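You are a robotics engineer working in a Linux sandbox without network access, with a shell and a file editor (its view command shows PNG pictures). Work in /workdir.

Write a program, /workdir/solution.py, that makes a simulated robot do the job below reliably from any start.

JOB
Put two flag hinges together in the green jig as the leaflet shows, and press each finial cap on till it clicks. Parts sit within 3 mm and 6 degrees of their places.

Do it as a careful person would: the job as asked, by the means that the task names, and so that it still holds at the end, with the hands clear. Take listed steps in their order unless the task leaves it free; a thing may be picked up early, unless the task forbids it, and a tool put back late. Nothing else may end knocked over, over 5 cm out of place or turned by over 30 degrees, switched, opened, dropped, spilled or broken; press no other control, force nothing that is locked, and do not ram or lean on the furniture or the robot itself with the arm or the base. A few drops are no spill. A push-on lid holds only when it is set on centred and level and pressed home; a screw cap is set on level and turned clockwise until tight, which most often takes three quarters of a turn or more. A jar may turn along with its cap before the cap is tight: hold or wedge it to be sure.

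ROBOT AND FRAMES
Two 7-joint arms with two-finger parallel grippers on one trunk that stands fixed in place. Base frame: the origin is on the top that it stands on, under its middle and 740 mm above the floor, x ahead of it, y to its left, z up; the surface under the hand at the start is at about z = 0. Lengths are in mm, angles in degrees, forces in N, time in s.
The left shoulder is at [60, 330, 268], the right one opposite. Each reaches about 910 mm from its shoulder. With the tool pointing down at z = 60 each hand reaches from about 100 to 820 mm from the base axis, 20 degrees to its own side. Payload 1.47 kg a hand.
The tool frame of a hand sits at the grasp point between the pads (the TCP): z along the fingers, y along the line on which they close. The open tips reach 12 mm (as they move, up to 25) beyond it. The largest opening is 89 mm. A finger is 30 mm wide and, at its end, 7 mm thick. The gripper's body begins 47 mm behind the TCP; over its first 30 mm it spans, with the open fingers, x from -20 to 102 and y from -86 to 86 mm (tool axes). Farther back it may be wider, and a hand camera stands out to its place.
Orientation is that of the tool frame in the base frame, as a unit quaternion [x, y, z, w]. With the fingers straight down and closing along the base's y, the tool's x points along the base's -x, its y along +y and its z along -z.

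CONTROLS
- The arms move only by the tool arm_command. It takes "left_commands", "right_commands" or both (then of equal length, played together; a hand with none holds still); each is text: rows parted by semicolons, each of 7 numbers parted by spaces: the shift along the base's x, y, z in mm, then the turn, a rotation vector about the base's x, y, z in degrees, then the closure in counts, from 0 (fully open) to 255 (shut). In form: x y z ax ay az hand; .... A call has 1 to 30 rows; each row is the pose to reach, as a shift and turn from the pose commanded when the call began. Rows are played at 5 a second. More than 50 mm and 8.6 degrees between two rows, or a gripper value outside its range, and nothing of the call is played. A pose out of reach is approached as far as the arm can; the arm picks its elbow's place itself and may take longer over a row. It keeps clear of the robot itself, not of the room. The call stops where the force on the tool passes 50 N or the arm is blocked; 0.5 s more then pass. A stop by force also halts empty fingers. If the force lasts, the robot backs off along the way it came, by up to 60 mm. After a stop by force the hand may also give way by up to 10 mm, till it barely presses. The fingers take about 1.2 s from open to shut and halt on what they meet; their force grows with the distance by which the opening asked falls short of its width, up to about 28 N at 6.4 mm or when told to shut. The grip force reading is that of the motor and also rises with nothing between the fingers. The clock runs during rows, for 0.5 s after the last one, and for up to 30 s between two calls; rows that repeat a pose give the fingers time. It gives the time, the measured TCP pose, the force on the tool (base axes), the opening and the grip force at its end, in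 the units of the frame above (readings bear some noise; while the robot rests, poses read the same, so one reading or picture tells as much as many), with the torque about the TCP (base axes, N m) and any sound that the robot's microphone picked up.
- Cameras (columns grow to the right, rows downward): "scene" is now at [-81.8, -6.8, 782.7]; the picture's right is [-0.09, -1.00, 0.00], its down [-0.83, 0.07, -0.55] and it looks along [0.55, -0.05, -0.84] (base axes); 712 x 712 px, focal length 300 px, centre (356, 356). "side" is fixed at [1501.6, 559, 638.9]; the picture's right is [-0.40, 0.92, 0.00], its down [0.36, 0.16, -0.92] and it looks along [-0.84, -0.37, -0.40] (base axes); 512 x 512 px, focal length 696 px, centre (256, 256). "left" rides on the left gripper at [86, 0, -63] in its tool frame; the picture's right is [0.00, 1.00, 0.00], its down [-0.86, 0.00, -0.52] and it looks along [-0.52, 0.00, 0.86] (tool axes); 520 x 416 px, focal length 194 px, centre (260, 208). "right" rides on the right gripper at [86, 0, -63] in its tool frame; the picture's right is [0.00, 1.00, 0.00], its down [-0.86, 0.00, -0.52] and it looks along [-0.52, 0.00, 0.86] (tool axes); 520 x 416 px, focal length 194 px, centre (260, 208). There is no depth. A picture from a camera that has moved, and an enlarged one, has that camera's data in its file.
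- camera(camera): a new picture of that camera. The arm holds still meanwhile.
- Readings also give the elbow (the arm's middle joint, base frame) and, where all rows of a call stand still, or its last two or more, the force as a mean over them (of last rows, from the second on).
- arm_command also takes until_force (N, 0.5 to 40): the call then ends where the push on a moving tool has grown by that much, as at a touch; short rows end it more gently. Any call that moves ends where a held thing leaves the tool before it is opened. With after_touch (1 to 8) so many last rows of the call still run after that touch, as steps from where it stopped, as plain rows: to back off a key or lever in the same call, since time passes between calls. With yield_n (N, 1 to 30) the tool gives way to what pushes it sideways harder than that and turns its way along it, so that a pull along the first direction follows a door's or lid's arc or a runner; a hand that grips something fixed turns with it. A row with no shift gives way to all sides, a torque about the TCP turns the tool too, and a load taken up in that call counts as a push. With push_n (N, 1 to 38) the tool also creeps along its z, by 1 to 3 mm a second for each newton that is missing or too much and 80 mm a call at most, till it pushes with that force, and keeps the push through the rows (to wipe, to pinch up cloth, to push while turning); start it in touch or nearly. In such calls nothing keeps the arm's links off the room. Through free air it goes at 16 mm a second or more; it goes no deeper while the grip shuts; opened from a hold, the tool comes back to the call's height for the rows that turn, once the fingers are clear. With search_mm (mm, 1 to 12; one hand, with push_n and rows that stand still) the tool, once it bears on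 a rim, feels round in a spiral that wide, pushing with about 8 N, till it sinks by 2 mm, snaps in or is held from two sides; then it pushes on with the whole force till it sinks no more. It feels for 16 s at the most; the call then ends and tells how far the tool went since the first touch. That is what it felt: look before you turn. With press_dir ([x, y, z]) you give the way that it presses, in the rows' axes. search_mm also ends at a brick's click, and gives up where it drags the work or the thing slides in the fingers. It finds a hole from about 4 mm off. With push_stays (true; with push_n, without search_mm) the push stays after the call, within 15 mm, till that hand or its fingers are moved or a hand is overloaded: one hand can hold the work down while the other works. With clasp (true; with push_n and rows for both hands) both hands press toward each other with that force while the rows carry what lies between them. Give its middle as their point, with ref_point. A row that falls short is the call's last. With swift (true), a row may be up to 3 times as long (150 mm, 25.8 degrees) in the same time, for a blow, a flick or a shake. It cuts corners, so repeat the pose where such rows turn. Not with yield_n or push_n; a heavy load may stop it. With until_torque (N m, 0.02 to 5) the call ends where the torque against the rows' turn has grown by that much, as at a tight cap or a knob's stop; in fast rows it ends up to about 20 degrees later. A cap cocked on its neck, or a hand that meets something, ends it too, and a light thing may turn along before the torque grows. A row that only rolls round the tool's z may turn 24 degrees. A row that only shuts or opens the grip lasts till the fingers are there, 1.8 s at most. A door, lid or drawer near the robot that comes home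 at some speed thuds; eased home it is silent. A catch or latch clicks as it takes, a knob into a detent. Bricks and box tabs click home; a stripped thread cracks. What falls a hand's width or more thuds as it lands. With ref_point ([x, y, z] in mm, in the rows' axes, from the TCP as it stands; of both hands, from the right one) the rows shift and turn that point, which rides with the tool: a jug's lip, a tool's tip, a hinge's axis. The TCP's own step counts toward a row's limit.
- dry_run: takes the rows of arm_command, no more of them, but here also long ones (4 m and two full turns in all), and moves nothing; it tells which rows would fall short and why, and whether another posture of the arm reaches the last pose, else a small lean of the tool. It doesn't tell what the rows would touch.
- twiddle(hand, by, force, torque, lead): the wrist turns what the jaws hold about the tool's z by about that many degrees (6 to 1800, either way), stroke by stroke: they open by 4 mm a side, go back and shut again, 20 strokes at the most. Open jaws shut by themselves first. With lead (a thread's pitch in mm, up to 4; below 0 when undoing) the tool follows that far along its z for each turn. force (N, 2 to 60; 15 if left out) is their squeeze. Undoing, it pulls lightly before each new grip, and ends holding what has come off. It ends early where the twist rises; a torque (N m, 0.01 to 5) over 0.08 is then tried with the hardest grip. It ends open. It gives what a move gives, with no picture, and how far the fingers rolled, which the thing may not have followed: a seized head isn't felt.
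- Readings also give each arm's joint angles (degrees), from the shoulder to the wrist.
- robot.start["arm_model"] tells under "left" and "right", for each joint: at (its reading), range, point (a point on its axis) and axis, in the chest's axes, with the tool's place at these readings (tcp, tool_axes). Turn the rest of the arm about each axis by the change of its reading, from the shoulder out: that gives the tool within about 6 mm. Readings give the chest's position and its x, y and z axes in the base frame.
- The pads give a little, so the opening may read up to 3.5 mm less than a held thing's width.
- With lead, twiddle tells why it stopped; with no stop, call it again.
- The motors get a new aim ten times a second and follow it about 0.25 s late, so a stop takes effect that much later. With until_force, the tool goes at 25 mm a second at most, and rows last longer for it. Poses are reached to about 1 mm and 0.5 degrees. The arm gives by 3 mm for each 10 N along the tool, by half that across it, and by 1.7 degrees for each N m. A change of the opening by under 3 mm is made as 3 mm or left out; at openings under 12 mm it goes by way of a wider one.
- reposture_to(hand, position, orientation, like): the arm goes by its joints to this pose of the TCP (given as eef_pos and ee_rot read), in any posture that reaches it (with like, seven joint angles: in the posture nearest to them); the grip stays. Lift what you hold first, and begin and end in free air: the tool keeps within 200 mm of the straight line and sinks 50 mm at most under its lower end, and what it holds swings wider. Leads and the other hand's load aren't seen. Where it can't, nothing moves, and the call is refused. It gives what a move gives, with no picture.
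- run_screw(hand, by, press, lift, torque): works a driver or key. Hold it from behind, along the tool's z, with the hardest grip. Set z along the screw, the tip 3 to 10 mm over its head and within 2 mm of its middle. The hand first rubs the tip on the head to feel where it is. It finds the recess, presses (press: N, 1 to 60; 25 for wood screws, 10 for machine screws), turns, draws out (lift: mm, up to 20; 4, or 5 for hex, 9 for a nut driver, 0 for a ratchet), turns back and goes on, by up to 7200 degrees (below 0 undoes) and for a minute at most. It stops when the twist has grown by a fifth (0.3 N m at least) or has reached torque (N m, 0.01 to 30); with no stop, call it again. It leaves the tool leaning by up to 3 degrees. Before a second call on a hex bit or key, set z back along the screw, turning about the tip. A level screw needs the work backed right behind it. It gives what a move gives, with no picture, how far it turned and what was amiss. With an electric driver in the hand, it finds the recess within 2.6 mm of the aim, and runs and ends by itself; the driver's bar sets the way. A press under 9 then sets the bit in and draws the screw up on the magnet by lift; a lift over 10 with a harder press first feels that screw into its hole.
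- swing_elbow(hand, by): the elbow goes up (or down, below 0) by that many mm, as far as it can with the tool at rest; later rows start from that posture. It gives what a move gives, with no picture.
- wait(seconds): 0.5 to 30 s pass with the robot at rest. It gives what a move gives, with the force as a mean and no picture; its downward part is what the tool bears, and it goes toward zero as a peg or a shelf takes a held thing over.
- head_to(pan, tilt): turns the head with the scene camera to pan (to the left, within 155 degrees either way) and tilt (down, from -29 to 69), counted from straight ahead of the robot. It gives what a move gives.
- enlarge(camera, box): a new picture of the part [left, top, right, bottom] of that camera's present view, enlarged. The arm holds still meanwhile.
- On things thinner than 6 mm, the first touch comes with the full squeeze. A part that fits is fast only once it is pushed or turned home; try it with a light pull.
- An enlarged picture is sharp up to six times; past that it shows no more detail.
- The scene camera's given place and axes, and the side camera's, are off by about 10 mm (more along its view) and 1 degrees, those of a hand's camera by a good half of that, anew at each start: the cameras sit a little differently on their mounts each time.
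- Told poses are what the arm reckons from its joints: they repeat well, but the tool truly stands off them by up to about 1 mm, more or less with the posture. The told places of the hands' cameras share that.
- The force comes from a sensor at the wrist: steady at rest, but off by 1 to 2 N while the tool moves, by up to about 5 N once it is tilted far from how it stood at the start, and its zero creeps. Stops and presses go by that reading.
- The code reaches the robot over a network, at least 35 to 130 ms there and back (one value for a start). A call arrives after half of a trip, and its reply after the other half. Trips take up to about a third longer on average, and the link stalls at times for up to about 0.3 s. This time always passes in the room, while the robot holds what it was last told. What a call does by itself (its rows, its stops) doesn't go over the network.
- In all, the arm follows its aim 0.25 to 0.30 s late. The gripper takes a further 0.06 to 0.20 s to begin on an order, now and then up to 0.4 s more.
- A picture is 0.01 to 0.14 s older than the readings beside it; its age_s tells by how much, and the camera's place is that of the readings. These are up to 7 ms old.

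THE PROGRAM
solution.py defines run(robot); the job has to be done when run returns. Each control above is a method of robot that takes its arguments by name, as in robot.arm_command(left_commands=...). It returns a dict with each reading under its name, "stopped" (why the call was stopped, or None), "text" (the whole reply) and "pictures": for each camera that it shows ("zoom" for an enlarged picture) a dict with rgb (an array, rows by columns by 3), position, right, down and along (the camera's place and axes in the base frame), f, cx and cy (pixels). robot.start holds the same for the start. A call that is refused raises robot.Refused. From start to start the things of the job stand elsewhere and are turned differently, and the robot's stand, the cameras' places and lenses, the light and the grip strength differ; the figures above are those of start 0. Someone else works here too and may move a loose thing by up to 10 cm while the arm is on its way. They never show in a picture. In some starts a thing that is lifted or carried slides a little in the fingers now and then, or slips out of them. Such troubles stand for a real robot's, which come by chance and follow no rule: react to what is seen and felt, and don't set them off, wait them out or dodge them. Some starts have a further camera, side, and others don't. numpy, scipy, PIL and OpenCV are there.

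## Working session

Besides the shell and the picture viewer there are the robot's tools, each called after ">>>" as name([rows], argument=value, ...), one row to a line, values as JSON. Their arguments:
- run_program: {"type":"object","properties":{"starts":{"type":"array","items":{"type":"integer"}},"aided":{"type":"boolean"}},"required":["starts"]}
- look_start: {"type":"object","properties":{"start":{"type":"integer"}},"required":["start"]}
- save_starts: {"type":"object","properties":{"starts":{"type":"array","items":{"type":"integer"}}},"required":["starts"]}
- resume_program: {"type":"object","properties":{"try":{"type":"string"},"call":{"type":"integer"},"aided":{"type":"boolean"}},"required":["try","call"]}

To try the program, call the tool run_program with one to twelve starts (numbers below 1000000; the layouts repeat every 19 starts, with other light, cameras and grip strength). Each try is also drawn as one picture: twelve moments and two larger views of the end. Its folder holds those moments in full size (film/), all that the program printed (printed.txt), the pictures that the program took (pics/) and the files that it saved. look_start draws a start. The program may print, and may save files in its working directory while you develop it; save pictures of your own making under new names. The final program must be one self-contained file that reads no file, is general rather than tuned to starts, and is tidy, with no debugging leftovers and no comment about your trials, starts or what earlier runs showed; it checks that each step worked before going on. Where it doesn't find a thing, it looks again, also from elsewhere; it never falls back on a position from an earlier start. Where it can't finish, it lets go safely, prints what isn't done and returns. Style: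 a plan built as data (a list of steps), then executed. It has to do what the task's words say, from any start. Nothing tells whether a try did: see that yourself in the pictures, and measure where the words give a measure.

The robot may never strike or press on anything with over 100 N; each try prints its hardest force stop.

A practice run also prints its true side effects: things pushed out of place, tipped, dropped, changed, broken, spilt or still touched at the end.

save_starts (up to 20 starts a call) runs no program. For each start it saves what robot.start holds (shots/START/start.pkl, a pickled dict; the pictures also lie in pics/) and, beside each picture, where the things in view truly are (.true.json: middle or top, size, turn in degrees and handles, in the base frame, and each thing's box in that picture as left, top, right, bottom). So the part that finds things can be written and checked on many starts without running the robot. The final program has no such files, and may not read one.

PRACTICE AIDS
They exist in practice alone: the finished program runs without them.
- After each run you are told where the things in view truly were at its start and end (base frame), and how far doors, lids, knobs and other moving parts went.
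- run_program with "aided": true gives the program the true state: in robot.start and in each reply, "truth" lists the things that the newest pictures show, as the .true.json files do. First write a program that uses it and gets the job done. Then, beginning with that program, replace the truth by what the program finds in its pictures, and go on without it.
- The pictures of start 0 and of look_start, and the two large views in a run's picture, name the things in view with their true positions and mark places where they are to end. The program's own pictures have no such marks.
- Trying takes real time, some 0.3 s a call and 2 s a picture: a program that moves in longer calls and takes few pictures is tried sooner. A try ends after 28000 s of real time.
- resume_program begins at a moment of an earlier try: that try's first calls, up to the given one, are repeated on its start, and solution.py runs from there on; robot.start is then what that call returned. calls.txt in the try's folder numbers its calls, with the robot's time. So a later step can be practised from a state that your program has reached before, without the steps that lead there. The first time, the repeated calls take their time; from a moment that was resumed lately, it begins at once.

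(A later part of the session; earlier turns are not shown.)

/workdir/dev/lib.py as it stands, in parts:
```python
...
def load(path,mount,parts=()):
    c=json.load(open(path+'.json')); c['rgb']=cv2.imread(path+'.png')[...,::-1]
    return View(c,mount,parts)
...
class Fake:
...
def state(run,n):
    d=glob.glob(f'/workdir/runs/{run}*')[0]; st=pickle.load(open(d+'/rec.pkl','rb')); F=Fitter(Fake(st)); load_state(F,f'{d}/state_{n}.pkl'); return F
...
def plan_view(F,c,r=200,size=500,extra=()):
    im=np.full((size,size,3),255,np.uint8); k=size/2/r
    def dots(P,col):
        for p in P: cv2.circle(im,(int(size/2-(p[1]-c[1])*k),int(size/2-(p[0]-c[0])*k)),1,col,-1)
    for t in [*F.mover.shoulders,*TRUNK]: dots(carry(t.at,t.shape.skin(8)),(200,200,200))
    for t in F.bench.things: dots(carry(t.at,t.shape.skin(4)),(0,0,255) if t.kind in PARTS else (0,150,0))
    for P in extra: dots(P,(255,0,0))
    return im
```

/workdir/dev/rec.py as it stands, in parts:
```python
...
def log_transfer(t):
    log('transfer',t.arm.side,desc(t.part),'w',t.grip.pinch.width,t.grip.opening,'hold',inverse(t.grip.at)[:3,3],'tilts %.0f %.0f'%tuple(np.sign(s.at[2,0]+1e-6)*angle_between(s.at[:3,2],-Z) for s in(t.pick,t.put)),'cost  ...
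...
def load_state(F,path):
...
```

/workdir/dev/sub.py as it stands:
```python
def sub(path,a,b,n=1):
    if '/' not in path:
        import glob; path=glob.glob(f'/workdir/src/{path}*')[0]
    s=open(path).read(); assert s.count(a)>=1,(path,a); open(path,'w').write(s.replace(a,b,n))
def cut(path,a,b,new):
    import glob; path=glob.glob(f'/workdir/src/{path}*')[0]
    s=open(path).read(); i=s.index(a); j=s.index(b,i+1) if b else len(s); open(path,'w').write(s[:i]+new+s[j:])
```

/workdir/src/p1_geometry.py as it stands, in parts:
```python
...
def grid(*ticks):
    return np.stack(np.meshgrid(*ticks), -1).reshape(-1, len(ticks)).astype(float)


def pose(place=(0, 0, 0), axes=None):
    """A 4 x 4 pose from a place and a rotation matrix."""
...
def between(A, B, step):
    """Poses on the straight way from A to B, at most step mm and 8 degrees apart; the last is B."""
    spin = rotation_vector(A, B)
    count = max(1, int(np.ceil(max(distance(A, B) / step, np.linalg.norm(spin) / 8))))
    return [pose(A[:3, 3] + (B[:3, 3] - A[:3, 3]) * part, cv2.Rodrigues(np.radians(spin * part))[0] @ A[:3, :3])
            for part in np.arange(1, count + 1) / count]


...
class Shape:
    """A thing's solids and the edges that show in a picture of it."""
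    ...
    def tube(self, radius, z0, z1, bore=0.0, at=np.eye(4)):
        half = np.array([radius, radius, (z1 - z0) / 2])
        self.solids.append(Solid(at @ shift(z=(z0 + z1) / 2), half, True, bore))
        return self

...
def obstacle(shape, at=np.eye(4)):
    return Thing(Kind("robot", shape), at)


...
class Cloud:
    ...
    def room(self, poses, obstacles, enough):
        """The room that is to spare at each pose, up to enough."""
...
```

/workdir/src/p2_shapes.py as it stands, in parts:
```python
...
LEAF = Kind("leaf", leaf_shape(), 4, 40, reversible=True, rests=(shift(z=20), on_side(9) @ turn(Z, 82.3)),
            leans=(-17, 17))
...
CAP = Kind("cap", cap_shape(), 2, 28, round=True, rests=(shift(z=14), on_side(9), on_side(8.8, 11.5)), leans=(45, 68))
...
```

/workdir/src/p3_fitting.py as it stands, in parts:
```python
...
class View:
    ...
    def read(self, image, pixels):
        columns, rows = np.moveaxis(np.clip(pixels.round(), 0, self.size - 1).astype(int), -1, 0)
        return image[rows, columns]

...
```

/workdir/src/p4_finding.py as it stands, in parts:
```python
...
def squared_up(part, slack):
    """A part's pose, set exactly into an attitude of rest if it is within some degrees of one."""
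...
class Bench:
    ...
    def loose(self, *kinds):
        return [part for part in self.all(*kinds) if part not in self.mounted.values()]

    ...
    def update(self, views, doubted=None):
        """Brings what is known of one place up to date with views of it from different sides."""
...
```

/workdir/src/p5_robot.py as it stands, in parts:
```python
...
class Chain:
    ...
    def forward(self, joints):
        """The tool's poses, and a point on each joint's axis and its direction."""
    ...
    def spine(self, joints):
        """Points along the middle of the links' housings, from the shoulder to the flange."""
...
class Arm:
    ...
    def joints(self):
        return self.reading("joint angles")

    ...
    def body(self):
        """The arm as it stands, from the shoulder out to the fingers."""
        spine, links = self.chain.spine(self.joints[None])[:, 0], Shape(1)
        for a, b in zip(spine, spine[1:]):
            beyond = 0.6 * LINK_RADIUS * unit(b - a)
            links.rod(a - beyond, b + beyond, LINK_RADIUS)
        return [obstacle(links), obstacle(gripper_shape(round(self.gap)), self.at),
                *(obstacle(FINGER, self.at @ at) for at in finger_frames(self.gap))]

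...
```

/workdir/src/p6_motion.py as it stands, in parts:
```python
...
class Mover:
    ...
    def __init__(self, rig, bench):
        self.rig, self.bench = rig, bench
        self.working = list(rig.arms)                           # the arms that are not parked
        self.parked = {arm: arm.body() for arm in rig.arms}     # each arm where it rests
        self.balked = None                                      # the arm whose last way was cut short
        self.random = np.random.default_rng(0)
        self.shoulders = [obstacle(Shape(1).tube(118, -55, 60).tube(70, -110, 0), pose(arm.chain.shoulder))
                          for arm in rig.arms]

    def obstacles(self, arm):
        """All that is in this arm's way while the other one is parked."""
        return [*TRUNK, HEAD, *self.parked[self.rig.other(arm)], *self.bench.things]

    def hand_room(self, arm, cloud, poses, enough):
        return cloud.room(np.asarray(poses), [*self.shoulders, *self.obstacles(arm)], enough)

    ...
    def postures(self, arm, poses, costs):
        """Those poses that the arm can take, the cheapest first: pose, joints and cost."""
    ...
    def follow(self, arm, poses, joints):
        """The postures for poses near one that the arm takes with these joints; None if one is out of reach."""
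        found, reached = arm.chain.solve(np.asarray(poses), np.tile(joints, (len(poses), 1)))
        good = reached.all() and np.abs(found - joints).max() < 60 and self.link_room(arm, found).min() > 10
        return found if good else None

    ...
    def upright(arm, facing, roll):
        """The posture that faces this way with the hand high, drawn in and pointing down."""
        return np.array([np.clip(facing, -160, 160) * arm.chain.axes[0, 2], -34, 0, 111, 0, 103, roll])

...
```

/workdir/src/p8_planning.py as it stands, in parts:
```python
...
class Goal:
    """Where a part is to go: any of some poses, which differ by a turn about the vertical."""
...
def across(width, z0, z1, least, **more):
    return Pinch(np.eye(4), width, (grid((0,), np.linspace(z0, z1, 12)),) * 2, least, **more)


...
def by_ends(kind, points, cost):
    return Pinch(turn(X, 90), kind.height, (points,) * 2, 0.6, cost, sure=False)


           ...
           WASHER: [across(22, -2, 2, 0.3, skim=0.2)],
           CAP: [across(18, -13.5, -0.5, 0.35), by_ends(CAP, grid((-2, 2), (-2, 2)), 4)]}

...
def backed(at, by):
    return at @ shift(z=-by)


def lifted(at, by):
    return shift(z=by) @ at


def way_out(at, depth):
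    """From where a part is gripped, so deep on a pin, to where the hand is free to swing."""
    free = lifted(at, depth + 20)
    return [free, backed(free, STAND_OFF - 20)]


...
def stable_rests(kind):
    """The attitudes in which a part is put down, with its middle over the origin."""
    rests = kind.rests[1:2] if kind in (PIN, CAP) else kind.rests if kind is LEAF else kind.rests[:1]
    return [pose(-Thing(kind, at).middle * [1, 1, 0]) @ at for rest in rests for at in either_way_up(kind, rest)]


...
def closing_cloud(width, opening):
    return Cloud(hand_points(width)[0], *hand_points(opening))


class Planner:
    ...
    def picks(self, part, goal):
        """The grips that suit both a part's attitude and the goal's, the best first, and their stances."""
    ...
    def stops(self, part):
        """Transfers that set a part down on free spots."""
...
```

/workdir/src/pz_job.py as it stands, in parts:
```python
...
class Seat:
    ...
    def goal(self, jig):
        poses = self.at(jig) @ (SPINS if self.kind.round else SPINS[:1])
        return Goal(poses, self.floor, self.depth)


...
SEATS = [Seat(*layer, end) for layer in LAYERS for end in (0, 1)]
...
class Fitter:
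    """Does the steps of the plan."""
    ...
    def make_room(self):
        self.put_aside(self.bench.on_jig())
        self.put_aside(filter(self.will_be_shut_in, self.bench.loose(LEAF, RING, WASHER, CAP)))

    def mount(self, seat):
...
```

View /workdir/dev/v.png

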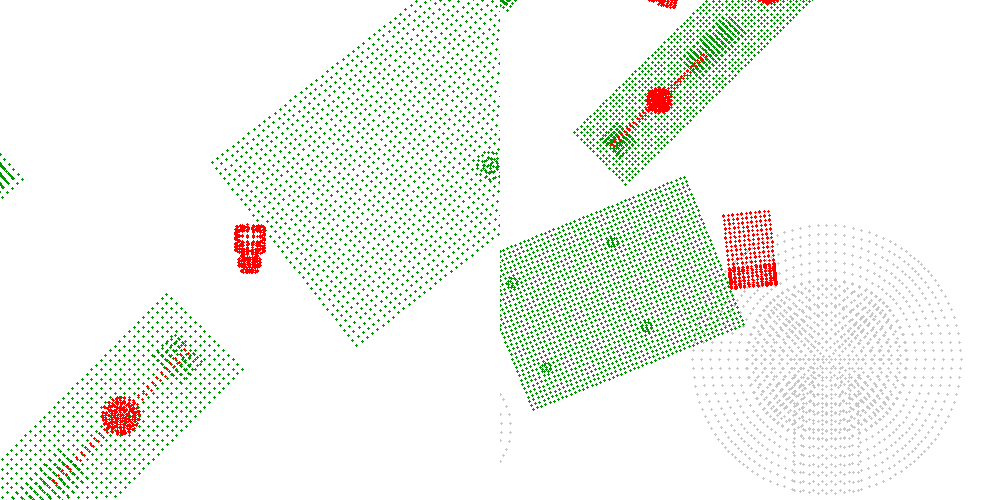

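```bash
cd /workdir; cat >> dev/lib.py <<'E'
def last(r): return max(int(x.split('_')[-1][:-4]) for x in glob.glob(f'/workdir/runs/{r}/state_*'))
def why(F,part,goal,top=14):
    from collections import Counter
    grips,pick=F.planner.picks(part,goal); M=F.mover; C=Counter()
    for g in grips:
        at=part.at@g.at; cloud=closing_cloud(g.pinch.width,g.opening)
        for arm in F.rig.arms:
            obs=[*M.shoulders,*M.obstacles(arm)]; r=[cloud.room(at[None],[o],3)[0] for o in obs]; i=int(np.argmin(r))
            if cloud.room(at[None],[],3)[0]<-.6: w='table'
            elif r[i]<-.6: w=f'{obs[i].kind.name}{i}'
            elif pick(g,arm): w='OK '+arm.side
            elif not any(True for _ in M.postures(arm,at[None],np.zeros(1))): w='no posture'
            else: w='sweep'
            C[(g.pinch.width,w)]+=1
    print(sorted(C.items()))
E
cat > dev/e_x.py <<'E'
exec(open('/workdir/dev/lib.py').read())
B=state('026_start6',last('026_start6')); b=B.bench.loose(LEAF)[0]
for rest in stable_rests(LEAF): why(B,b,Goal(rest[None],.2))
for t in itertools.islice(B.planner.stops(b),3): log_transfer(t)
E
python3 dev/e_x.py
```

```text
[((64.8, 'robot4'), 24), ((64.8, 'table'), 96)]
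[((64.8, 'leaf board14'), 14), ((64.8, 'no posture'), 5), ((64.8, 'sweep'), 5), ((64.8, 'table'), 96)]
[((40, 'leaf board14'), 44), ((40, 'robot1'), 56), ((40, 'robot4'), 84), ((40, 'table'), 24), ((64.8, 'leaf board14'), 18), ((64.8, 'no posture'), 17), ((64.8, 'robot1'), 16), ((64.8, 'robot4'), 60), ((64.8, 'sweep'), 17), ((64.8, 'table'), 40)]
[]
```

```bash
cd /workdir; cat > dev/e_x.py <<'E'
exec(open('/workdir/dev/lib.py').read())
np.set_printoptions(precision=1)
F=state('026_start6',last('026_start6')); part=F.bench.loose(LEAF)[0]; M=F.mover
grips,pick=F.planner.picks(part,Goal(stable_rests(LEAF)[2][None],.2))
for g in grips:
    at=part.at@g.at; cloud=closing_cloud(g.pinch.width,g.opening)
    for arm in F.rig.arms:
        if M.hand_room(arm,cloud,[at],1)[0]>-.6 and g.opening<72:
            P=list(M.postures(arm,at[None],np.zeros(1)))
            if P:
                st=[at,*way_out(at,0)]; sw=[*between(st[0],st[1],12),*between(st[1],st[2],12)]; bk=between(at,backed(at,100),12)
                print(arm.side,at[:3,2],at[:3,3],M.hand_room(arm,cloud,[at,lifted(at,3)],5),M.hand_room(arm,cloud,sw,5).min().round(1),M.hand_room(arm,cloud,bk,9)[:4],M.follow(arm,[*sw,*bk],P[0][1]) is not None)
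E
python3 dev/e_x.py
```

```text
left [ 0.  -0.3 -1. ] [ 156.5 -261.5   22.6] [0. 0.] -33.7 [  0.4   1.2  -0.8 -11.5] False
left [ 0.  -0.3 -1. ] [ 156.5 -261.5   22.6] [0. 0.] -35.0 [  0.4   1.2  -0.8 -11.5] False
left [ 0.  -0.3 -1. ] [ 156.6 -262.5   22.6] [0. 0.] -34.3 [  0.2   0.4  -0.8 -11.6] False
left [ 0.  -0.3 -1. ] [ 156.6 -262.5   22.6] [0. 0.] -35.0 [  0.2   0.4  -0.8 -11.6] False
left [ 0.  -0.4 -0.9] [ 156.3 -259.6   23.4] [0. 0.] -31.8 [ 0.2  6.1  1.3 -9. ] True
left [ 0.  -0.4 -0.9] [ 156.3 -259.6   23.4] [-0.2  0. ] -14.3 [ 0.2  6.1  1.3 -9. ] True
left [ 0.1 -0.5 -0.9] [ 156.  -256.5   23.7] [0. 0.] -24.5 [ 0.   4.9  7.8 -1. ] True
left [ 0.1 -0.6 -0.8] [ 155.8 -254.3   24. ] [0. 0.] -14.4 [ 0.   4.4  6.3 -2.5] True
right [ 0.1 -0.8 -0.6] [ 155.5 -251.3   23.4] [-0.5  0. ] 0.1 [-1.3  1.8  8.5  9. ] False
```

```bash
cd /workdir; python3 - <<'E'
exec(open('/workdir/dev/sub.py').read())
cut('p6','''        self.shoulders = [''','''    def obstacles(''','''        swept = Shape(1).tube(118, -55, 60).tube(70, -110, 0)   # by a shoulder as it turns
        self.shoulders = {arm: obstacle(swept, pose(arm.chain.shoulder)) for arm in rig.arms}

''')
sub('p6','[*self.shoulders, *self.obstacles(arm)]','[self.shoulders[arm], *self.obstacles(arm)]')
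sub('p5','''        spine, links = self.chain.spine(self.joints[None])[:, 0], Shape(1)
''','''        spine, links = self.chain.spine(self.joints[None])[:, 0], Shape(1).tube(66, -100, 56, at=pose(self.chain.shoulder))
''')
sub('p8','''by_ends(CAP, grid((-2, 2), (-2, 2)), 4)]}''','''by_ends(CAP, grid((-2, 2), (-2, 2)), 4),
                 across(15, 4, 10, 0.75, cost=5, walls=((Z, 1.5),), sure=False)]}''')
E
sed -i 's/\*F.mover.shoulders,/*F.mover.shoulders.values(),/; s/obs=\[\*M.shoulders,/obs=[M.shoulders[arm],/' dev/lib.py; python3 dev/e_x.py; cat > dev/e_plan.py <<'E'
exec(open('/workdir/dev/lib.py').read())
def offline(s):
    for d in sorted(glob.glob('/workdir/runs/*_start*'))[::-1]:
        if int(d.split('start')[-1])%19!=s: continue
        for f in glob.glob(d+'/state_*.pkl'):
            if pickle.load(open(f,'rb'))['extra']==2 or '/012_' in f:
                F=Fitter(Fake(pickle.load(open(d+'/rec.pkl','rb')))); load_state(F,f)
                for a in F.rig.arms:
                    q=F.mover.upright(a,np.sign(a.chain.shoulder[1])*100,0); at=a.chain.forward(q[None])[0][0]
                    F.rig.readings.update({a.side+'_joint angles':q,a.side+'_eef_pos':at[:3,3],a.side+'_ee_rot':Rotation.from_matrix(at[:3,:3]).as_quat()}); F.mover.parked[a]=a.body()
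                return F
def pretend(F):
    def carry_out(t,seat=None):
        print(f'{t.arm.side[0]}:{t.part.kind.name[-4:]}{"" if t.goal.depth else "*%g"%t.grip.pinch.width}/{t.cost:.0f}',end=' ',flush=True); t.part.at=t.end; t.part.at=squared_up(t.part,1)
        if t.goal.depth: F.bench.mounted[seat]=t.part
    F.carry_out=carry_out
if __name__=='__main__':
  for s in map(int,sys.argv[1:]):
    F=offline(s); pretend(F); print(s,end=': '); t0=time.time()
    try:
        F.make_room()
        for seat in SEATS: F.mount(seat)
    except Trouble as e: print('FAIL',e,end=' ')
    print('%.0fs'%(time.time()-t0))
E
python3 dev/e_plan.py 5 6
```

```text
left [ 0.  -0.3 -1. ] [ 156.5 -261.5   22.6] [0. 0.] 0.2 [0.4 7.1 9.  9. ] False
left [ 0.  -0.3 -1. ] [ 156.5 -261.5   22.6] [0. 0.] -24.0 [0.4 7.1 9.  9. ] False
left [ 0.  -0.3 -1. ] [ 156.6 -262.5   22.6] [0. 0.] 0.2 [0.4 7.2 9.  9. ] False
left [ 0.  -0.3 -1. ] [ 156.6 -262.5   22.6] [0. 0.] -24.6 [0.4 7.2 9.  9. ] False
left [ 0.  -0.4 -0.9] [ 156.3 -259.6   23.4] [0. 0.] -7.5 [0.2 6.1 9.  9. ] True
left [ 0.  -0.4 -0.9] [ 156.3 -259.6   23.4] [-0.2  0. ] 0.1 [0.2 6.1 9.  9. ] True
left [ 0.1 -0.5 -0.9] [ 156.  -256.5   23.7] [0. 0.] 0.1 [0.  4.9 9.  9. ] True
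left [ 0.1 -0.6 -0.8] [ 155.8 -254.3   24. ] [0. 0.] 0.1 [0.  4.4 9.  9. ] True
right [ 0.1 -0.8 -0.6] [ 155.5 -251.3   23.4] [-0.5  0. ] 0.1 [-1.3  1.8  8.5  9. ] False
5: r:pin/6 r:pin/3 l:leaf/9 r:leaf/19 l:ring/10 r:ring/5 r:leaf/18 r:leaf*64.8/42 r:leaf*64.8/31 r:leaf/5 r:sher/7 r:sher/5 r:cap*18/22 r:cap/18 FAIL there is no way to take a cap there 71s
6: r:ring*22/11 r:cap*28/25 r:pin/5 r:pin/3 l:leaf/9 r:leaf/8 r:ring/8 r:ring/6 r:leaf*64.8/16 r:leaf/5 l:leaf*64.8/51 r:leaf*64.8/31 r:leaf/5 r:sher/6 r:sher/5 r:cap/17 l:cap/20 45s
```

```bash
cd /workdir && ls && ls src dev && wc -l src/* && cat dev/build.sh
```

```text
data
dev
pics
runs
shots
solution.py
src
start0
dev:
base.py
build.sh
cal0.pkl
cal1.pkl
cmp.py
e_cap.py
e_fix.py
e_fix2.py
e_parts.py
e_parts.sh
e_plan.py
e_ref.py
e_surv.py
e_x.py
kin.py
leaflet.png
lib.py
links.py
links.txt
m0.png
m1.png
m2.png
meas1.py
meas2.py
meas3.py
meas4.py
meas5.py
mo.py
mont.py
o.sh
probe_old.py
rec.py
rect.py
s.sh
sub.py
sv.py
t_job.py
t_open.py
t_press.py
t_ref.py
t_servo.py
t_survey.py
tab.py
v.png
v2.png

src:
p0_head.py
p1_geometry.py
p2_shapes.py
p3_fitting.py
p4_finding.py
p5_robot.py
p6_motion.py
p7_looking.py
p8_planning.py
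p9_handling.py
pz_job.py
    12 src/p0_head.py
   336 src/p1_geometry.py
   154 src/p2_shapes.py
   289 src/p3_fitting.py
   348 src/p4_finding.py
   212 src/p5_robot.py
   223 src/p6_motion.py
   151 src/p7_looking.py
   279 src/p8_planning.py
   234 src/p9_handling.py
   262 src/pz_job.py
  2500 total
#!/bin/sh
# build.sh            -> final file;  build.sh dev/t_x.py -> with recorder and that main
cd /workdir
if [ -z "$1" ]; then cat src/p*.py > solution.py; else cat src/p*.py dev/rec.py "$@" > solution.py; fi
python3 -m py_compile solution.py && rm -rf __pycache__ && wc -l solution.py
```

```bash
cd /workdir && cat src/p0_head.py src/p1_geometry.py src/p2_shapes.py
```

```text
"""Puts two flag hinges together in the green jig."""

import itertools
import re
from collections.abc import Callable
from contextlib import contextmanager, suppress
from dataclasses import dataclass, replace
from functools import cached_property, lru_cache

import cv2
import numpy as np
from scipy.spatial.transform import Rotation


# ---------------------------------------------------------------- poses and shapes

X, Y, Z = np.eye(3)


def unit(v):
    v = np.asarray(v, float)
    return v / np.maximum(np.linalg.norm(v, axis=-1, keepdims=True), 1e-9)


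def grid(*ticks):
    return np.stack(np.meshgrid(*ticks), -1).reshape(-1, len(ticks)).astype(float)


def pose(place=(0, 0, 0), axes=None):
    """A 4 x 4 pose from a place and a rotation matrix."""
    T = np.eye(4)
    T[:3, 3] = place
    if axes is not None:
        T[:3, :3] = axes
    return T


def shift(x=0.0, y=0.0, z=0.0):
    return pose((x, y, z))


def turn(axis, degrees):
    return pose(axes=cv2.Rodrigues(unit(axis) * np.radians(degrees))[0])


def inverse(T):
    return pose(-T[:3, 3] @ T[:3, :3], T[:3, :3].T)


def carry(T, points):
    """Points given in the frame T, in the frame that T is given in."""
    return np.asarray(points, float) @ T[:3, :3].T + T[:3, 3]


def frame(place, z, x):
    """The pose with this z axis whose x axis comes nearest to x."""
    z = unit(z)
    y = unit(np.cross(z, x))
    return pose(place, np.column_stack([np.cross(y, z), y, z]))


def heading(v):
    return np.degrees(np.arctan2(v[1], v[0]))


def angle_between(a, b):
    return np.degrees(np.arccos(np.clip(unit(a) @ unit(b), -1, 1)))


def rotation_vector(A, B):
    """The turn in degrees, about the outer axes, that takes pose A to pose B."""
    return Rotation.from_matrix(B[:3, :3] @ A[:3, :3].T).as_rotvec(degrees=True)


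def distance(A, B):
    return float(np.linalg.norm(A[:3, 3] - B[:3, 3]))


def between(A, B, step):
    """Poses on the straight way from A to B, at most step mm and 8 degrees apart; the last is B."""
    spin = rotation_vector(A, B)
    count = max(1, int(np.ceil(max(distance(A, B) / step, np.linalg.norm(spin) / 8))))
    return [pose(A[:3, 3] + (B[:3, 3] - A[:3, 3]) * part, cv2.Rodrigues(np.radians(spin * part))[0] @ A[:3, :3])
            for part in np.arange(1, count + 1) / count]


@dataclass
class Solid:
    """A box, or a tube about its z axis: what blocks sight and motion."""
    at: np.ndarray
    half: np.ndarray
    round: bool = False
    bore: float = 0.0

    def clearance(self, points):
        q = np.abs((points - self.at[:3, 3]) @ self.at[:3, :3])
        if self.round:
            q = np.stack([np.hypot(q[..., 0], q[..., 1]), q[..., 2]], -1) - self.half[1:]
        else:
            q -= self.half
        outside = np.maximum(q, 0)
        return np.sqrt((outside * outside).sum(-1)) + np.minimum(q.max(-1), 0)

    @cached_property
    def corners(self):
        count, reach = (16, 1.0) if self.round else (4, np.sqrt(2))
        angles = np.pi / 4 + 2 * np.pi * np.arange(count) / count
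        return carry(self.at, self.half * [(reach * np.cos(a), reach * np.sin(a), z) for a in angles for z in (-1, 1)])

    def skin(self, spacing):
        """Points all over its surface, no farther apart than spacing."""
        ticks = [np.linspace(-1, 1, max(int(np.ceil(2 * h / spacing)), 2 * self.round) + 1) for h in self.half]
        grid = np.stack(np.meshgrid(*ticks), -1).reshape(-1, 3)
        grid = grid[np.abs(grid).max(1) > 0.999]
        if self.round:
            grid[:, :2] = unit(grid[:, :2]) * np.abs(grid[:, :2]).max(1, keepdims=True)
        return carry(self.at, grid * self.half)

    def hides(self, points, eye, grow):
        """Which of the points this solid, grown a little, hides from the eye."""
        p = (points - self.at[:3, 3]) @ self.at[:3, :3]
        d = (eye - points) @ self.at[:3, :3] + 1e-9
        half = self.half + grow
        ends = np.stack([(-half - p) / d, (half - p) / d])
        near, far = ends.min(0), ends.max(0)
        if not self.round:
            return np.maximum(near.max(1), 0) < np.minimum(far.min(1), 1)
        a, b, c = (d[:, :2] ** 2).sum(1), (p * d)[:, :2].sum(1), (p[:, :2] ** 2).sum(1)

        def span(radius):
            root = np.sqrt(np.maximum(b * b - a * (c - radius ** 2), 0))
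            return (-b - root) / a, (-b + root) / a

        enter, leave = span(half[0])
        enter = np.maximum(np.maximum(enter, near[:, 2]), 0)
        leave = np.minimum(np.minimum(leave, far[:, 2]), 1)
        hidden = enter < leave
        if self.bore:
            bore_enter, bore_leave = span(self.bore - grow)
            hidden &= (enter < bore_enter) | (leave > bore_leave)
        return hidden


class Shape:
    """A thing's solids and the edges that show in a picture of it."""

    def __init__(self, spacing):
        self.spacing = spacing
        self.solids = []
        self.creases = np.zeros((0, 4, 3))      # point, tangent, the normals of both faces
        self.rounded = np.zeros(0, bool)        # the creases that show only where they are part of the outline
        self.flanks = np.zeros((0, 6))          # axis x, axis y, radius, z, normal r, normal z

    def steps(self, length, least=1):
        count = max(least, int(length / self.spacing + 0.37))
        return (np.arange(count)[:, None] + 0.5) / count

    def crease(self, points, tangents, normal_a, normal_b, at=np.eye(4), rounded=False):
        rows = np.stack(np.broadcast_arrays(points, tangents, normal_a, normal_b), 1) @ at[:3, :3].T
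        rows[:, 0] += at[:3, 3]
        self.creases = np.concatenate([self.creases, rows])
        self.rounded = np.append(self.rounded, [rounded] * len(rows))

    def line(self, a, b, normal_a, normal_b, at=np.eye(4)):
        a, b = np.array(a, float), np.array(b, float)
        self.crease(a + (b - a) * self.steps(np.linalg.norm(b - a)), unit(b - a), normal_a, normal_b, at)
        return self

    def circle(self, radius, normal_a, normal_b, at, rounded=False):
        """A crease round the z axis of at; the normals are given as (radial, z)."""
        angle = 2 * np.pi * self.steps(2 * np.pi * radius, 8)
        out = np.cos(angle) * X + np.sin(angle) * Y
        self.crease(radius * out, np.cross(Z, out), normal_a[0] * out + normal_a[1] * Z,
                    normal_b[0] * out + normal_b[1] * Z, at, rounded)
        return self

    def lathe(self, profile, sharp, x=0.0, y=0.0, rounded=()):
        """Edges of a turned profile of (radius, z), anticlockwise; sharp and rounded list its creases."""
        profile = np.array(profile, float)
        runs = np.roll(profile, -1, 0) - profile
        normals = unit(runs[:, ::-1] * [1, -1])
        for i in (*sharp, *rounded):
            self.circle(profile[i, 0], normals[i - 1], normals[i], shift(x, y, profile[i, 1]), i in rounded)
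        for corner, run, normal in zip(profile, runs, normals):
            if normal[0] > 0.2:
                rows = [[x, y, *p, *normal] for p in corner + run * self.steps(np.linalg.norm(run))]
                self.flanks = np.concatenate([self.flanks, rows])
        return self

    def prism(self, x0, x1, section, at=np.eye(4), foot=True):
        """Edges of an anticlockwise (y, z) section drawn out along x; its first side is its foot."""
        corners = np.array([[0, y, z] for y, z in section], float)
        normals = unit(np.cross(np.roll(corners, -1, 0) - corners, X))
        for i, corner in enumerate(corners):
            after = corners[(i + 1) % len(corners)]
            if foot or i > 1:
                self.line(corner + x0 * X, corner + x1 * X, normals[i - 1], normals[i], at)
            if foot or i > 0:
                self.line(corner + x0 * X, after + x0 * X, normals[i], -X, at)
                self.line(corner + x1 * X, after + x1 * X, normals[i], X, at)
        return self

    def block(self, low, high, at=np.eye(4)):
        low, high = np.array(low, float), np.array(high, float)
        self.solids.append(Solid(at @ pose((low + high) / 2), np.abs(high - low) / 2))
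        return self

    def box(self, low, high, at=np.eye(4)):
        """A block with its edges."""
        (x0, y0, z0), (x1, y1, z1) = low, high
        return self.block(low, high, at).prism(x0, x1, [(y0, z0), (y1, z0), (y1, z1), (y0, z1)], at)

    def tube(self, radius, z0, z1, bore=0.0, at=np.eye(4)):
        half = np.array([radius, radius, (z1 - z0) / 2])
        self.solids.append(Solid(at @ shift(z=(z0 + z1) / 2), half, True, bore))
        return self

    def rod(self, a, b, radius):
        run = np.subtract(b, a)
        return self.tube(radius, 0, np.linalg.norm(run), at=frame(a, run, (0.53, 0.67, 0.19)))

    @cached_property
    def bounds(self):
        """The box round all solids."""
        corners = np.concatenate([solid.corners for solid in self.solids])
        return Solid(pose((corners.min(0) + corners.max(0)) / 2), np.ptp(corners, axis=0) / 2)

    @cached_property
    def radius(self):
        return float(np.linalg.norm(self.bounds.half))

    @lru_cache(maxsize=64)
    def skin(self, spacing):
        return np.concatenate([s.skin(spacing) for s in self.solids])

    def clearance(self, points):
        return np.min([s.clearance(points) for s in self.solids], 0)

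    def hides(self, points, eye, grow):
        return np.any([s.hides(points, eye, grow) for s in self.solids], 0)

    def edges(self, eye):
        """All edge points and tangents for this eye, and which of them it sees."""
        points, tangents, normal_a, normal_b = self.creases.transpose(1, 0, 2)
        sight = unit(eye - points)
        away, toward = np.sort([(sight * normal_a).sum(1), (sight * normal_b).sum(1)], 0)
        found = [(points, tangents, (toward > 0.03) & ((away < 0.03) | ~self.rounded))]
        x, y, radius, z, normal_r, normal_z = self.flanks.T
        reach = np.hypot(eye[0] - x, eye[1] - y) + 1e-9
        cosine = (radius - normal_z * (eye[2] - z) / normal_r) / reach
        for side in (-1, 1):
            angle = np.arctan2(eye[1] - y, eye[0] - x) + side * np.arccos(np.clip(cosine, -1, 1))
            c, s = np.cos(angle), np.sin(angle)
            found.append((np.column_stack([x + radius * c, y + radius * s, z]),
                          np.column_stack([-normal_z * c, -normal_z * s, normal_r]), np.abs(cosine) < 0.9))
        points, tangents, facing = (np.concatenate(column) for column in zip(*found))
        return points, tangents, facing & ~self.hides(points, eye, -0.08)


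@dataclass(eq=False)
class Kind:
    """What is known of a sort of thing. A part's frame lies at the middle of its axis, z along it."""
    name: str
    shape: Shape
    count: int = 1
    height: float = 0.0
    reversible: bool = False                    # it is the same either way up
    round: bool = False                         # it is the same at any turn about its axis
    rests: tuple = ()                           # its poses at rest on a top, the upright one first
    leans: tuple = ()                           # degrees by which it may lean when something props it
    tint: tuple = ()                            # weights of log red, green, blue by which it stands out


@dataclass(eq=False)
class Thing:
    kind: Kind
    at: np.ndarray
    score: float = 0.0

    @property
    def shape(self):
        return self.kind.shape

    @property
    def middle(self):
        return carry(self.at, self.shape.bounds.at[:3, 3])

    @property
    def lowest(self):
        return carry(self.at, self.shape.skin(4))[:, 2].min()

    def offset_from(self, other):
        """How far the ends of a part's axis, and its middle, are at the most from those of another."""
        marks = np.array([-0.5 * Z, 0.5 * Z]) * max(self.kind.height, 20)
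        mine, theirs = carry(self.at, marks), carry(other.at, marks)
        ends = min(np.linalg.norm(mine - theirs[::way], axis=1).max() for way in (1, -1)[:1 + self.kind.reversible])
        return max(ends, np.linalg.norm(self.middle - other.middle))

    def placed(self, at):
        return Thing(self.kind, at, self.score)

    def clearance(self, points):
        return self.shape.clearance(carry(inverse(self.at), points))

    def hides(self, points, eye, grow=0.5):
        rays, middle = eye - points, self.middle
        along = np.clip(((middle - points) * rays).sum(1) / (rays * rays).sum(1), 0, 1)
        near = np.linalg.norm(points + along[:, None] * rays - middle, axis=1) < self.shape.radius + grow
        if near.any():
            local = inverse(self.at)
            near[near] = self.shape.hides(carry(local, points[near]), carry(local, eye), grow)
        return near


def obstacle(shape, at=np.eye(4)):
    return Thing(Kind("robot", shape), at)


def clearance(points, obstacles, enough):
    """Each point's distance from the table and the obstacles; exact only up to enough."""
    found = points[..., 2].copy()
    for thing in obstacles:
        local, box = carry(inverse(thing.at), points), thing.shape.bounds
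        near = (np.abs(local - box.at[:3, 3]) < box.half + enough).all(-1)
        if near.any():
            found[near] = np.minimum(found[near], thing.shape.clearance(local[near]))
    return found


class Cloud:
    """Points on a moving body, in groups that each need so much room."""

    def __init__(self, *groups):
        self.points = np.concatenate([points for points, _ in groups])
        self.needs = np.concatenate([np.full(len(points), need) for points, need in groups])
        cells, cell_of = np.unique(np.round(self.points / 16), axis=0, return_inverse=True)
        self.cells, self.cell_of = 16 * cells, cell_of.ravel()

    def room(self, poses, obstacles, enough):
        """The room that is to spare at each pose, up to enough."""
        axes, places = poses[:, :3, :3], poses[:, :3, 3]
        enough_for_all = enough + self.needs.max()
        coarse = clearance(self.cells @ axes.transpose(0, 2, 1) + places[:, None], obstacles, enough_for_all + 14)
        i, j = np.nonzero(coarse[:, self.cell_of] - 14 - self.needs < enough)
        points = np.einsum("nij,nj->ni", axes[i], self.points[j]) + places[i]
        room = np.full(len(poses), float(enough))
        np.minimum.at(room, i, clearance(points, obstacles, enough_for_all) - self.needs[j])
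        return room


# ---------------------------------------------------------------- the things of the job

JIG_TOP, SOCKET_FLOOR, SOCKET_X = 17.0, 8.0, 68.0
PIN_HEAD = 10.0
PIN_HOLES, WASHER_PEGS = [(-72, -35, 4), (-22, -35, 4)], [(30, -35, 26), (78, -35, 26)]


def jig_shape():
    shape = Shape(3).box((-140, -32, 0), (140, 32, JIG_TOP))
    for end in (np.eye(4), turn(Z, 180)):
        for x0, x1 in ((108, 126), (-126, -108)):
            shape.block((x0, 2, JIG_TOP), (x1, 11, 30), end).block((x0, 4.2, JIG_TOP), (x1, 11, 34), end)
            shape.prism(x0, x1, [(2, JIG_TOP), (11, JIG_TOP), (11, 34), (4.2, 34), (2, 30)], end)
        shape.block((-28, 2, JIG_TOP), (28, 11, 78), end).block((-28, 4.2, JIG_TOP), (28, 11, 82), end)
        shape.circle(9.4, (0, 1), (-1, 0), end @ shift(SOCKET_X, 0, JIG_TOP))
        for y in (-22, 22):
            shape.circle(6.4, (0, 1), (1, 0), end @ shift(128, y, 18.5))
    half = [(11, JIG_TOP), (11, 82), (4.2, 82), (2, 78), (2, 64.5)]
    shape.prism(-28, 28, [(-11, JIG_TOP), *half, *((-y, z) for y, z in half[:0:-1])])
    return shape.block((-28, -11, JIG_TOP), (28, 11, 64.5))


def pin_board_shape():
    shape = Shape(3).box((-100, -70, 0), (100, 70, 16))
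    for x, y, _ in PIN_HOLES:
        shape.circle(10, (0, 1), (-1, 0), shift(x, y, 16))
    for x, y, z in WASHER_PEGS:
        shape.tube(8, 16, z, at=shift(x, y)).tube(4.5, z, 33, at=shift(x, y))
        shape.circle(4.5, (0, 1), (1, 0), shift(x, y, 33))
    return shape


def leaf_board_shape():
    shape = Shape(3).box((-100, -70, 0), (100, 70, 12))
    for x, y in itertools.product((-75, 20), (-40, 40)):
        shape.tube(4, 12, 26, at=shift(x, y)).lathe([(0, 12), (4, 12), (4, 26), (0, 26)], [1, 2], x, y)
    return shape


def leaflet_shape():
    shape = Shape(6).box((-210, 0, -1.5), (210, 301, 0), shift(0, -96.7, 5.3) @ turn(X, 59.8))
    return shape.block((-214, -101, 0), (214, 103, 5)).block((-30, 0, 0), (30, 97, 170))


def pin_shape():
    foot, neck, tip = -55.5, PIN_HEAD - 55.5, 55.5
    profile = [(0, foot), (8.5, foot), (9, foot + 0.5), (9, neck - 0.5), (8.5, neck), (5, neck),
               (5, tip - 1.6), (3.5, tip), (0, tip)]
    shape = Shape(1.2).tube(9, foot + 0.5, neck - 0.5).tube(8.5, foot, neck)
    return shape.tube(5, neck, tip - 1.6).tube(3.5, tip - 1.6, tip).lathe(profile, [2, 3, 5, 6, 7])


def leaf_shape():
    shape = Shape(1.2).tube(9, -20, 20, 6.1).tube(9, -19.2, 19.2, 5.3).box((8.8, -1.5, -20), (56, 1.5, 20))
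    shape.lathe([(6.1, -20), (9, -20), (9, 20), (6.1, 20), (5.3, 19.2), (5.3, -19.2)], range(6))
    for (x, z), side in itertools.product([(29, 0), (43, 11), (43, -11)], (-1, 1)):
        shape.circle(2.95, (0, 1), (-1, 0), shift(x, 1.5 * side, z) @ turn(X, -90 * side))
    return shape


def ring_shape():
    half = [(11, 1.73), (11, 3.5), (10.5, 4), (6.1, 4), (5.3, 3.2)]
    shape = Shape(1.2).tube(10.5, -4, 4, 6.1).tube(11, -3.5, 3.5, 6.1).tube(11, -3.2, 3.2, 5.3)
    return shape.lathe([*half, *((r, -z) for r, z in half[::-1])], range(10))


def washer_shape():
    return Shape(1.2).tube(11, -2, 2, 5.9).lathe([(5.9, -2), (11, -2), (11, 2), (5.9, 2)], range(4))


def cap_shape():
    profile = [(6.05, -14), (8.85, -14), (8.85, -4.9), (8.85, 0), (5.05, 1.75), (7.45, 7.15), (5.05, 12.45),
               (0, 13.5), (0, -4), (5.1, -4), (5.1, -13.2)]
    shape = Shape(1.2).tube(8.85, -14, -4, 6.05).tube(8.85, -13.2, -4, 5.1).tube(8.85, -4, 0)
    shape.tube(5, 0, 12.45).tube(6.6, 5.3, 9).tube(2, 12, 13.1)
    return shape.lathe(profile, (0, 1, 2, 3, 10), rounded=(5, 6))


def trunk_shapes():
    """The robot's fixed parts: the camera mast and the feet of both arms."""
    yield Shape(1).tube(52, 0, 86).block((-135, -28, 84), (71, 28, 107)).block((-135, -40, 48), (0, 60, 107))
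    yield Shape(1).rod((0, 0, 106), (-165, 0, 700), 24)
    for y in (-330, 330):
        foot = Shape(1).tube(65, 0, 12, at=shift(60, y)).tube(48, 0, 190, at=shift(60, y))
        yield foot.block((-55, y - 28, 0), (60, y + 28, 70))


def finger_reach(gap):
    """How far the fingertips stand beyond the TCP at this opening."""
    return np.sqrt(55 ** 2 - (gap / 2 - 9) ** 2) - 29.9


def finger_frames(gap):
    """Each finger's frame: at its tip, in its pad's face, with y outward."""
    return [pose((0, side * gap / 2, finger_reach(gap)), np.diag([1.0, side, 1.0])) for side in (-1, 1)]


def finger_shape():
    shape = Shape(0.7).block((-15, 0, -38.5), (15, 2, -1.42)).block((-15.6, 2, -40), (15.6, 6.9, -2.4))
    shape.block((-12.5, 2, -2.4), (12.5, 6.9, 0)).block((-8, 6.9, -40), (8, 13.8, -6.5))
    shape.line((-15, 0, -35), (-15, 0, -5), -Y, -Y).line((-11, 0, -1.42), (11, 0, -1.42), -Y, -Y)
    shape.line((15.6, 2.5, -2.38), (15.6, 5.5, -2.38), X, X).line((16, 6.9, -30), (16, 6.9, -4), X, X)
    shape.line((-16, 2.5, -40), (-16, 4, -40), -Z, -Z).line((16, 2.5, -40.1), (16, 5.5, -40.1), -Z, -Z)
    return shape.line((8, 13.8, -30), (8, 13.8, -13), X, X)


@lru_cache(maxsize=64)
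def gripper_shape(gap):
    """The gripper behind its fingers, with its camera."""
    knuckle = 53 + 0.4 * gap
    shape = Shape(1).block((-17, -knuckle, -100), (17, knuckle, finger_reach(gap) - 64))
    for at in finger_frames(gap):
        shape.block((-14, 5, -52), (14, 22, -40.5), at).block((-17, 5, -66), (17, 36, -50), at)
    shape.block((-19, -45, -77), (19, 45, -47.2)).block((-30, -52, -110), (30, 52, -77))
    shape.block((-39, -52, -150), (39, 52, -110)).block((-56, -17, -121), (-30, 17, -82))
    shape.block((88, -16, -103), (106, 16, -63)).block((70, -16, -106), (112, 16, -76))
    return shape.block((38, -16, -132), (70, 16, -92))


def on_side(height, slope=0.0):
    """At rest with the axis along x, sloping down by some degrees."""
    return shift(z=height) @ turn(Y, 90 + slope)


GREEN, WOOD, LIGHT = (-2.4, 4, -1.6), (2.5, 0, -2.5), (1.2, 1.2, 1.2)
JIG = Kind("jig", jig_shape(), tint=GREEN)
PIN_BOARD = Kind("pin board", pin_board_shape(), tint=WOOD)
LEAF_BOARD = Kind("leaf board", leaf_board_shape(), tint=WOOD)
BOARDS = (PIN_BOARD, LEAF_BOARD)
TOPS = (JIG, *BOARDS)
LEAFLET = Kind("leaflet", leaflet_shape(), tint=LIGHT)
FIXTURES = (*TOPS, LEAFLET)
FINGER = finger_shape()
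BRACKET = Shape(1).block((19, -18, -54), (102, 18, -47))    # the room between the palm and the camera is not free
TRUNK = [obstacle(shape) for shape in trunk_shapes()]
HEAD = obstacle(Shape(1).tube(110, 660, 840), shift(-140, 0))

PIN = Kind("pin", pin_shape(), 2, 111, round=True, rests=(shift(z=55.5), on_side(7.1, 2.3)))
LEAF = Kind("leaf", leaf_shape(), 4, 40, reversible=True, rests=(shift(z=20), on_side(9) @ turn(Z, 82.3)),
            leans=(-17, 17))
RING = Kind("thrust ring", ring_shape(), 2, 8, reversible=True, round=True, rests=(shift(z=4), on_side(11)),
            leans=(30, 60))
WASHER = Kind("washer", washer_shape(), 2, 4, reversible=True, round=True, rests=(shift(z=2), on_side(11)),
              leans=(30, 60))
CAP = Kind("cap", cap_shape(), 2, 28, round=True, rests=(shift(z=14), on_side(9), on_side(8.8, 11.5)), leans=(45, 68))
PARTS = (PIN, LEAF, RING, WASHER, CAP)
PIN_TIP = SOCKET_FLOOR + PIN.height

# Where a part stands in a hole or hangs on a peg, and not on a top.
NESTS = {(PIN_BOARD, PIN): [(x, y, z + PIN.height / 2) for x, y, z in PIN_HOLES],
         (PIN_BOARD, WASHER): [(x, y, z + WASHER.height / 2) for x, y, z in WASHER_PEGS],
         (JIG, PIN): [(x, 0, SOCKET_FLOOR + PIN.height / 2) for x in (-SOCKET_X, SOCKET_X)]}
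```

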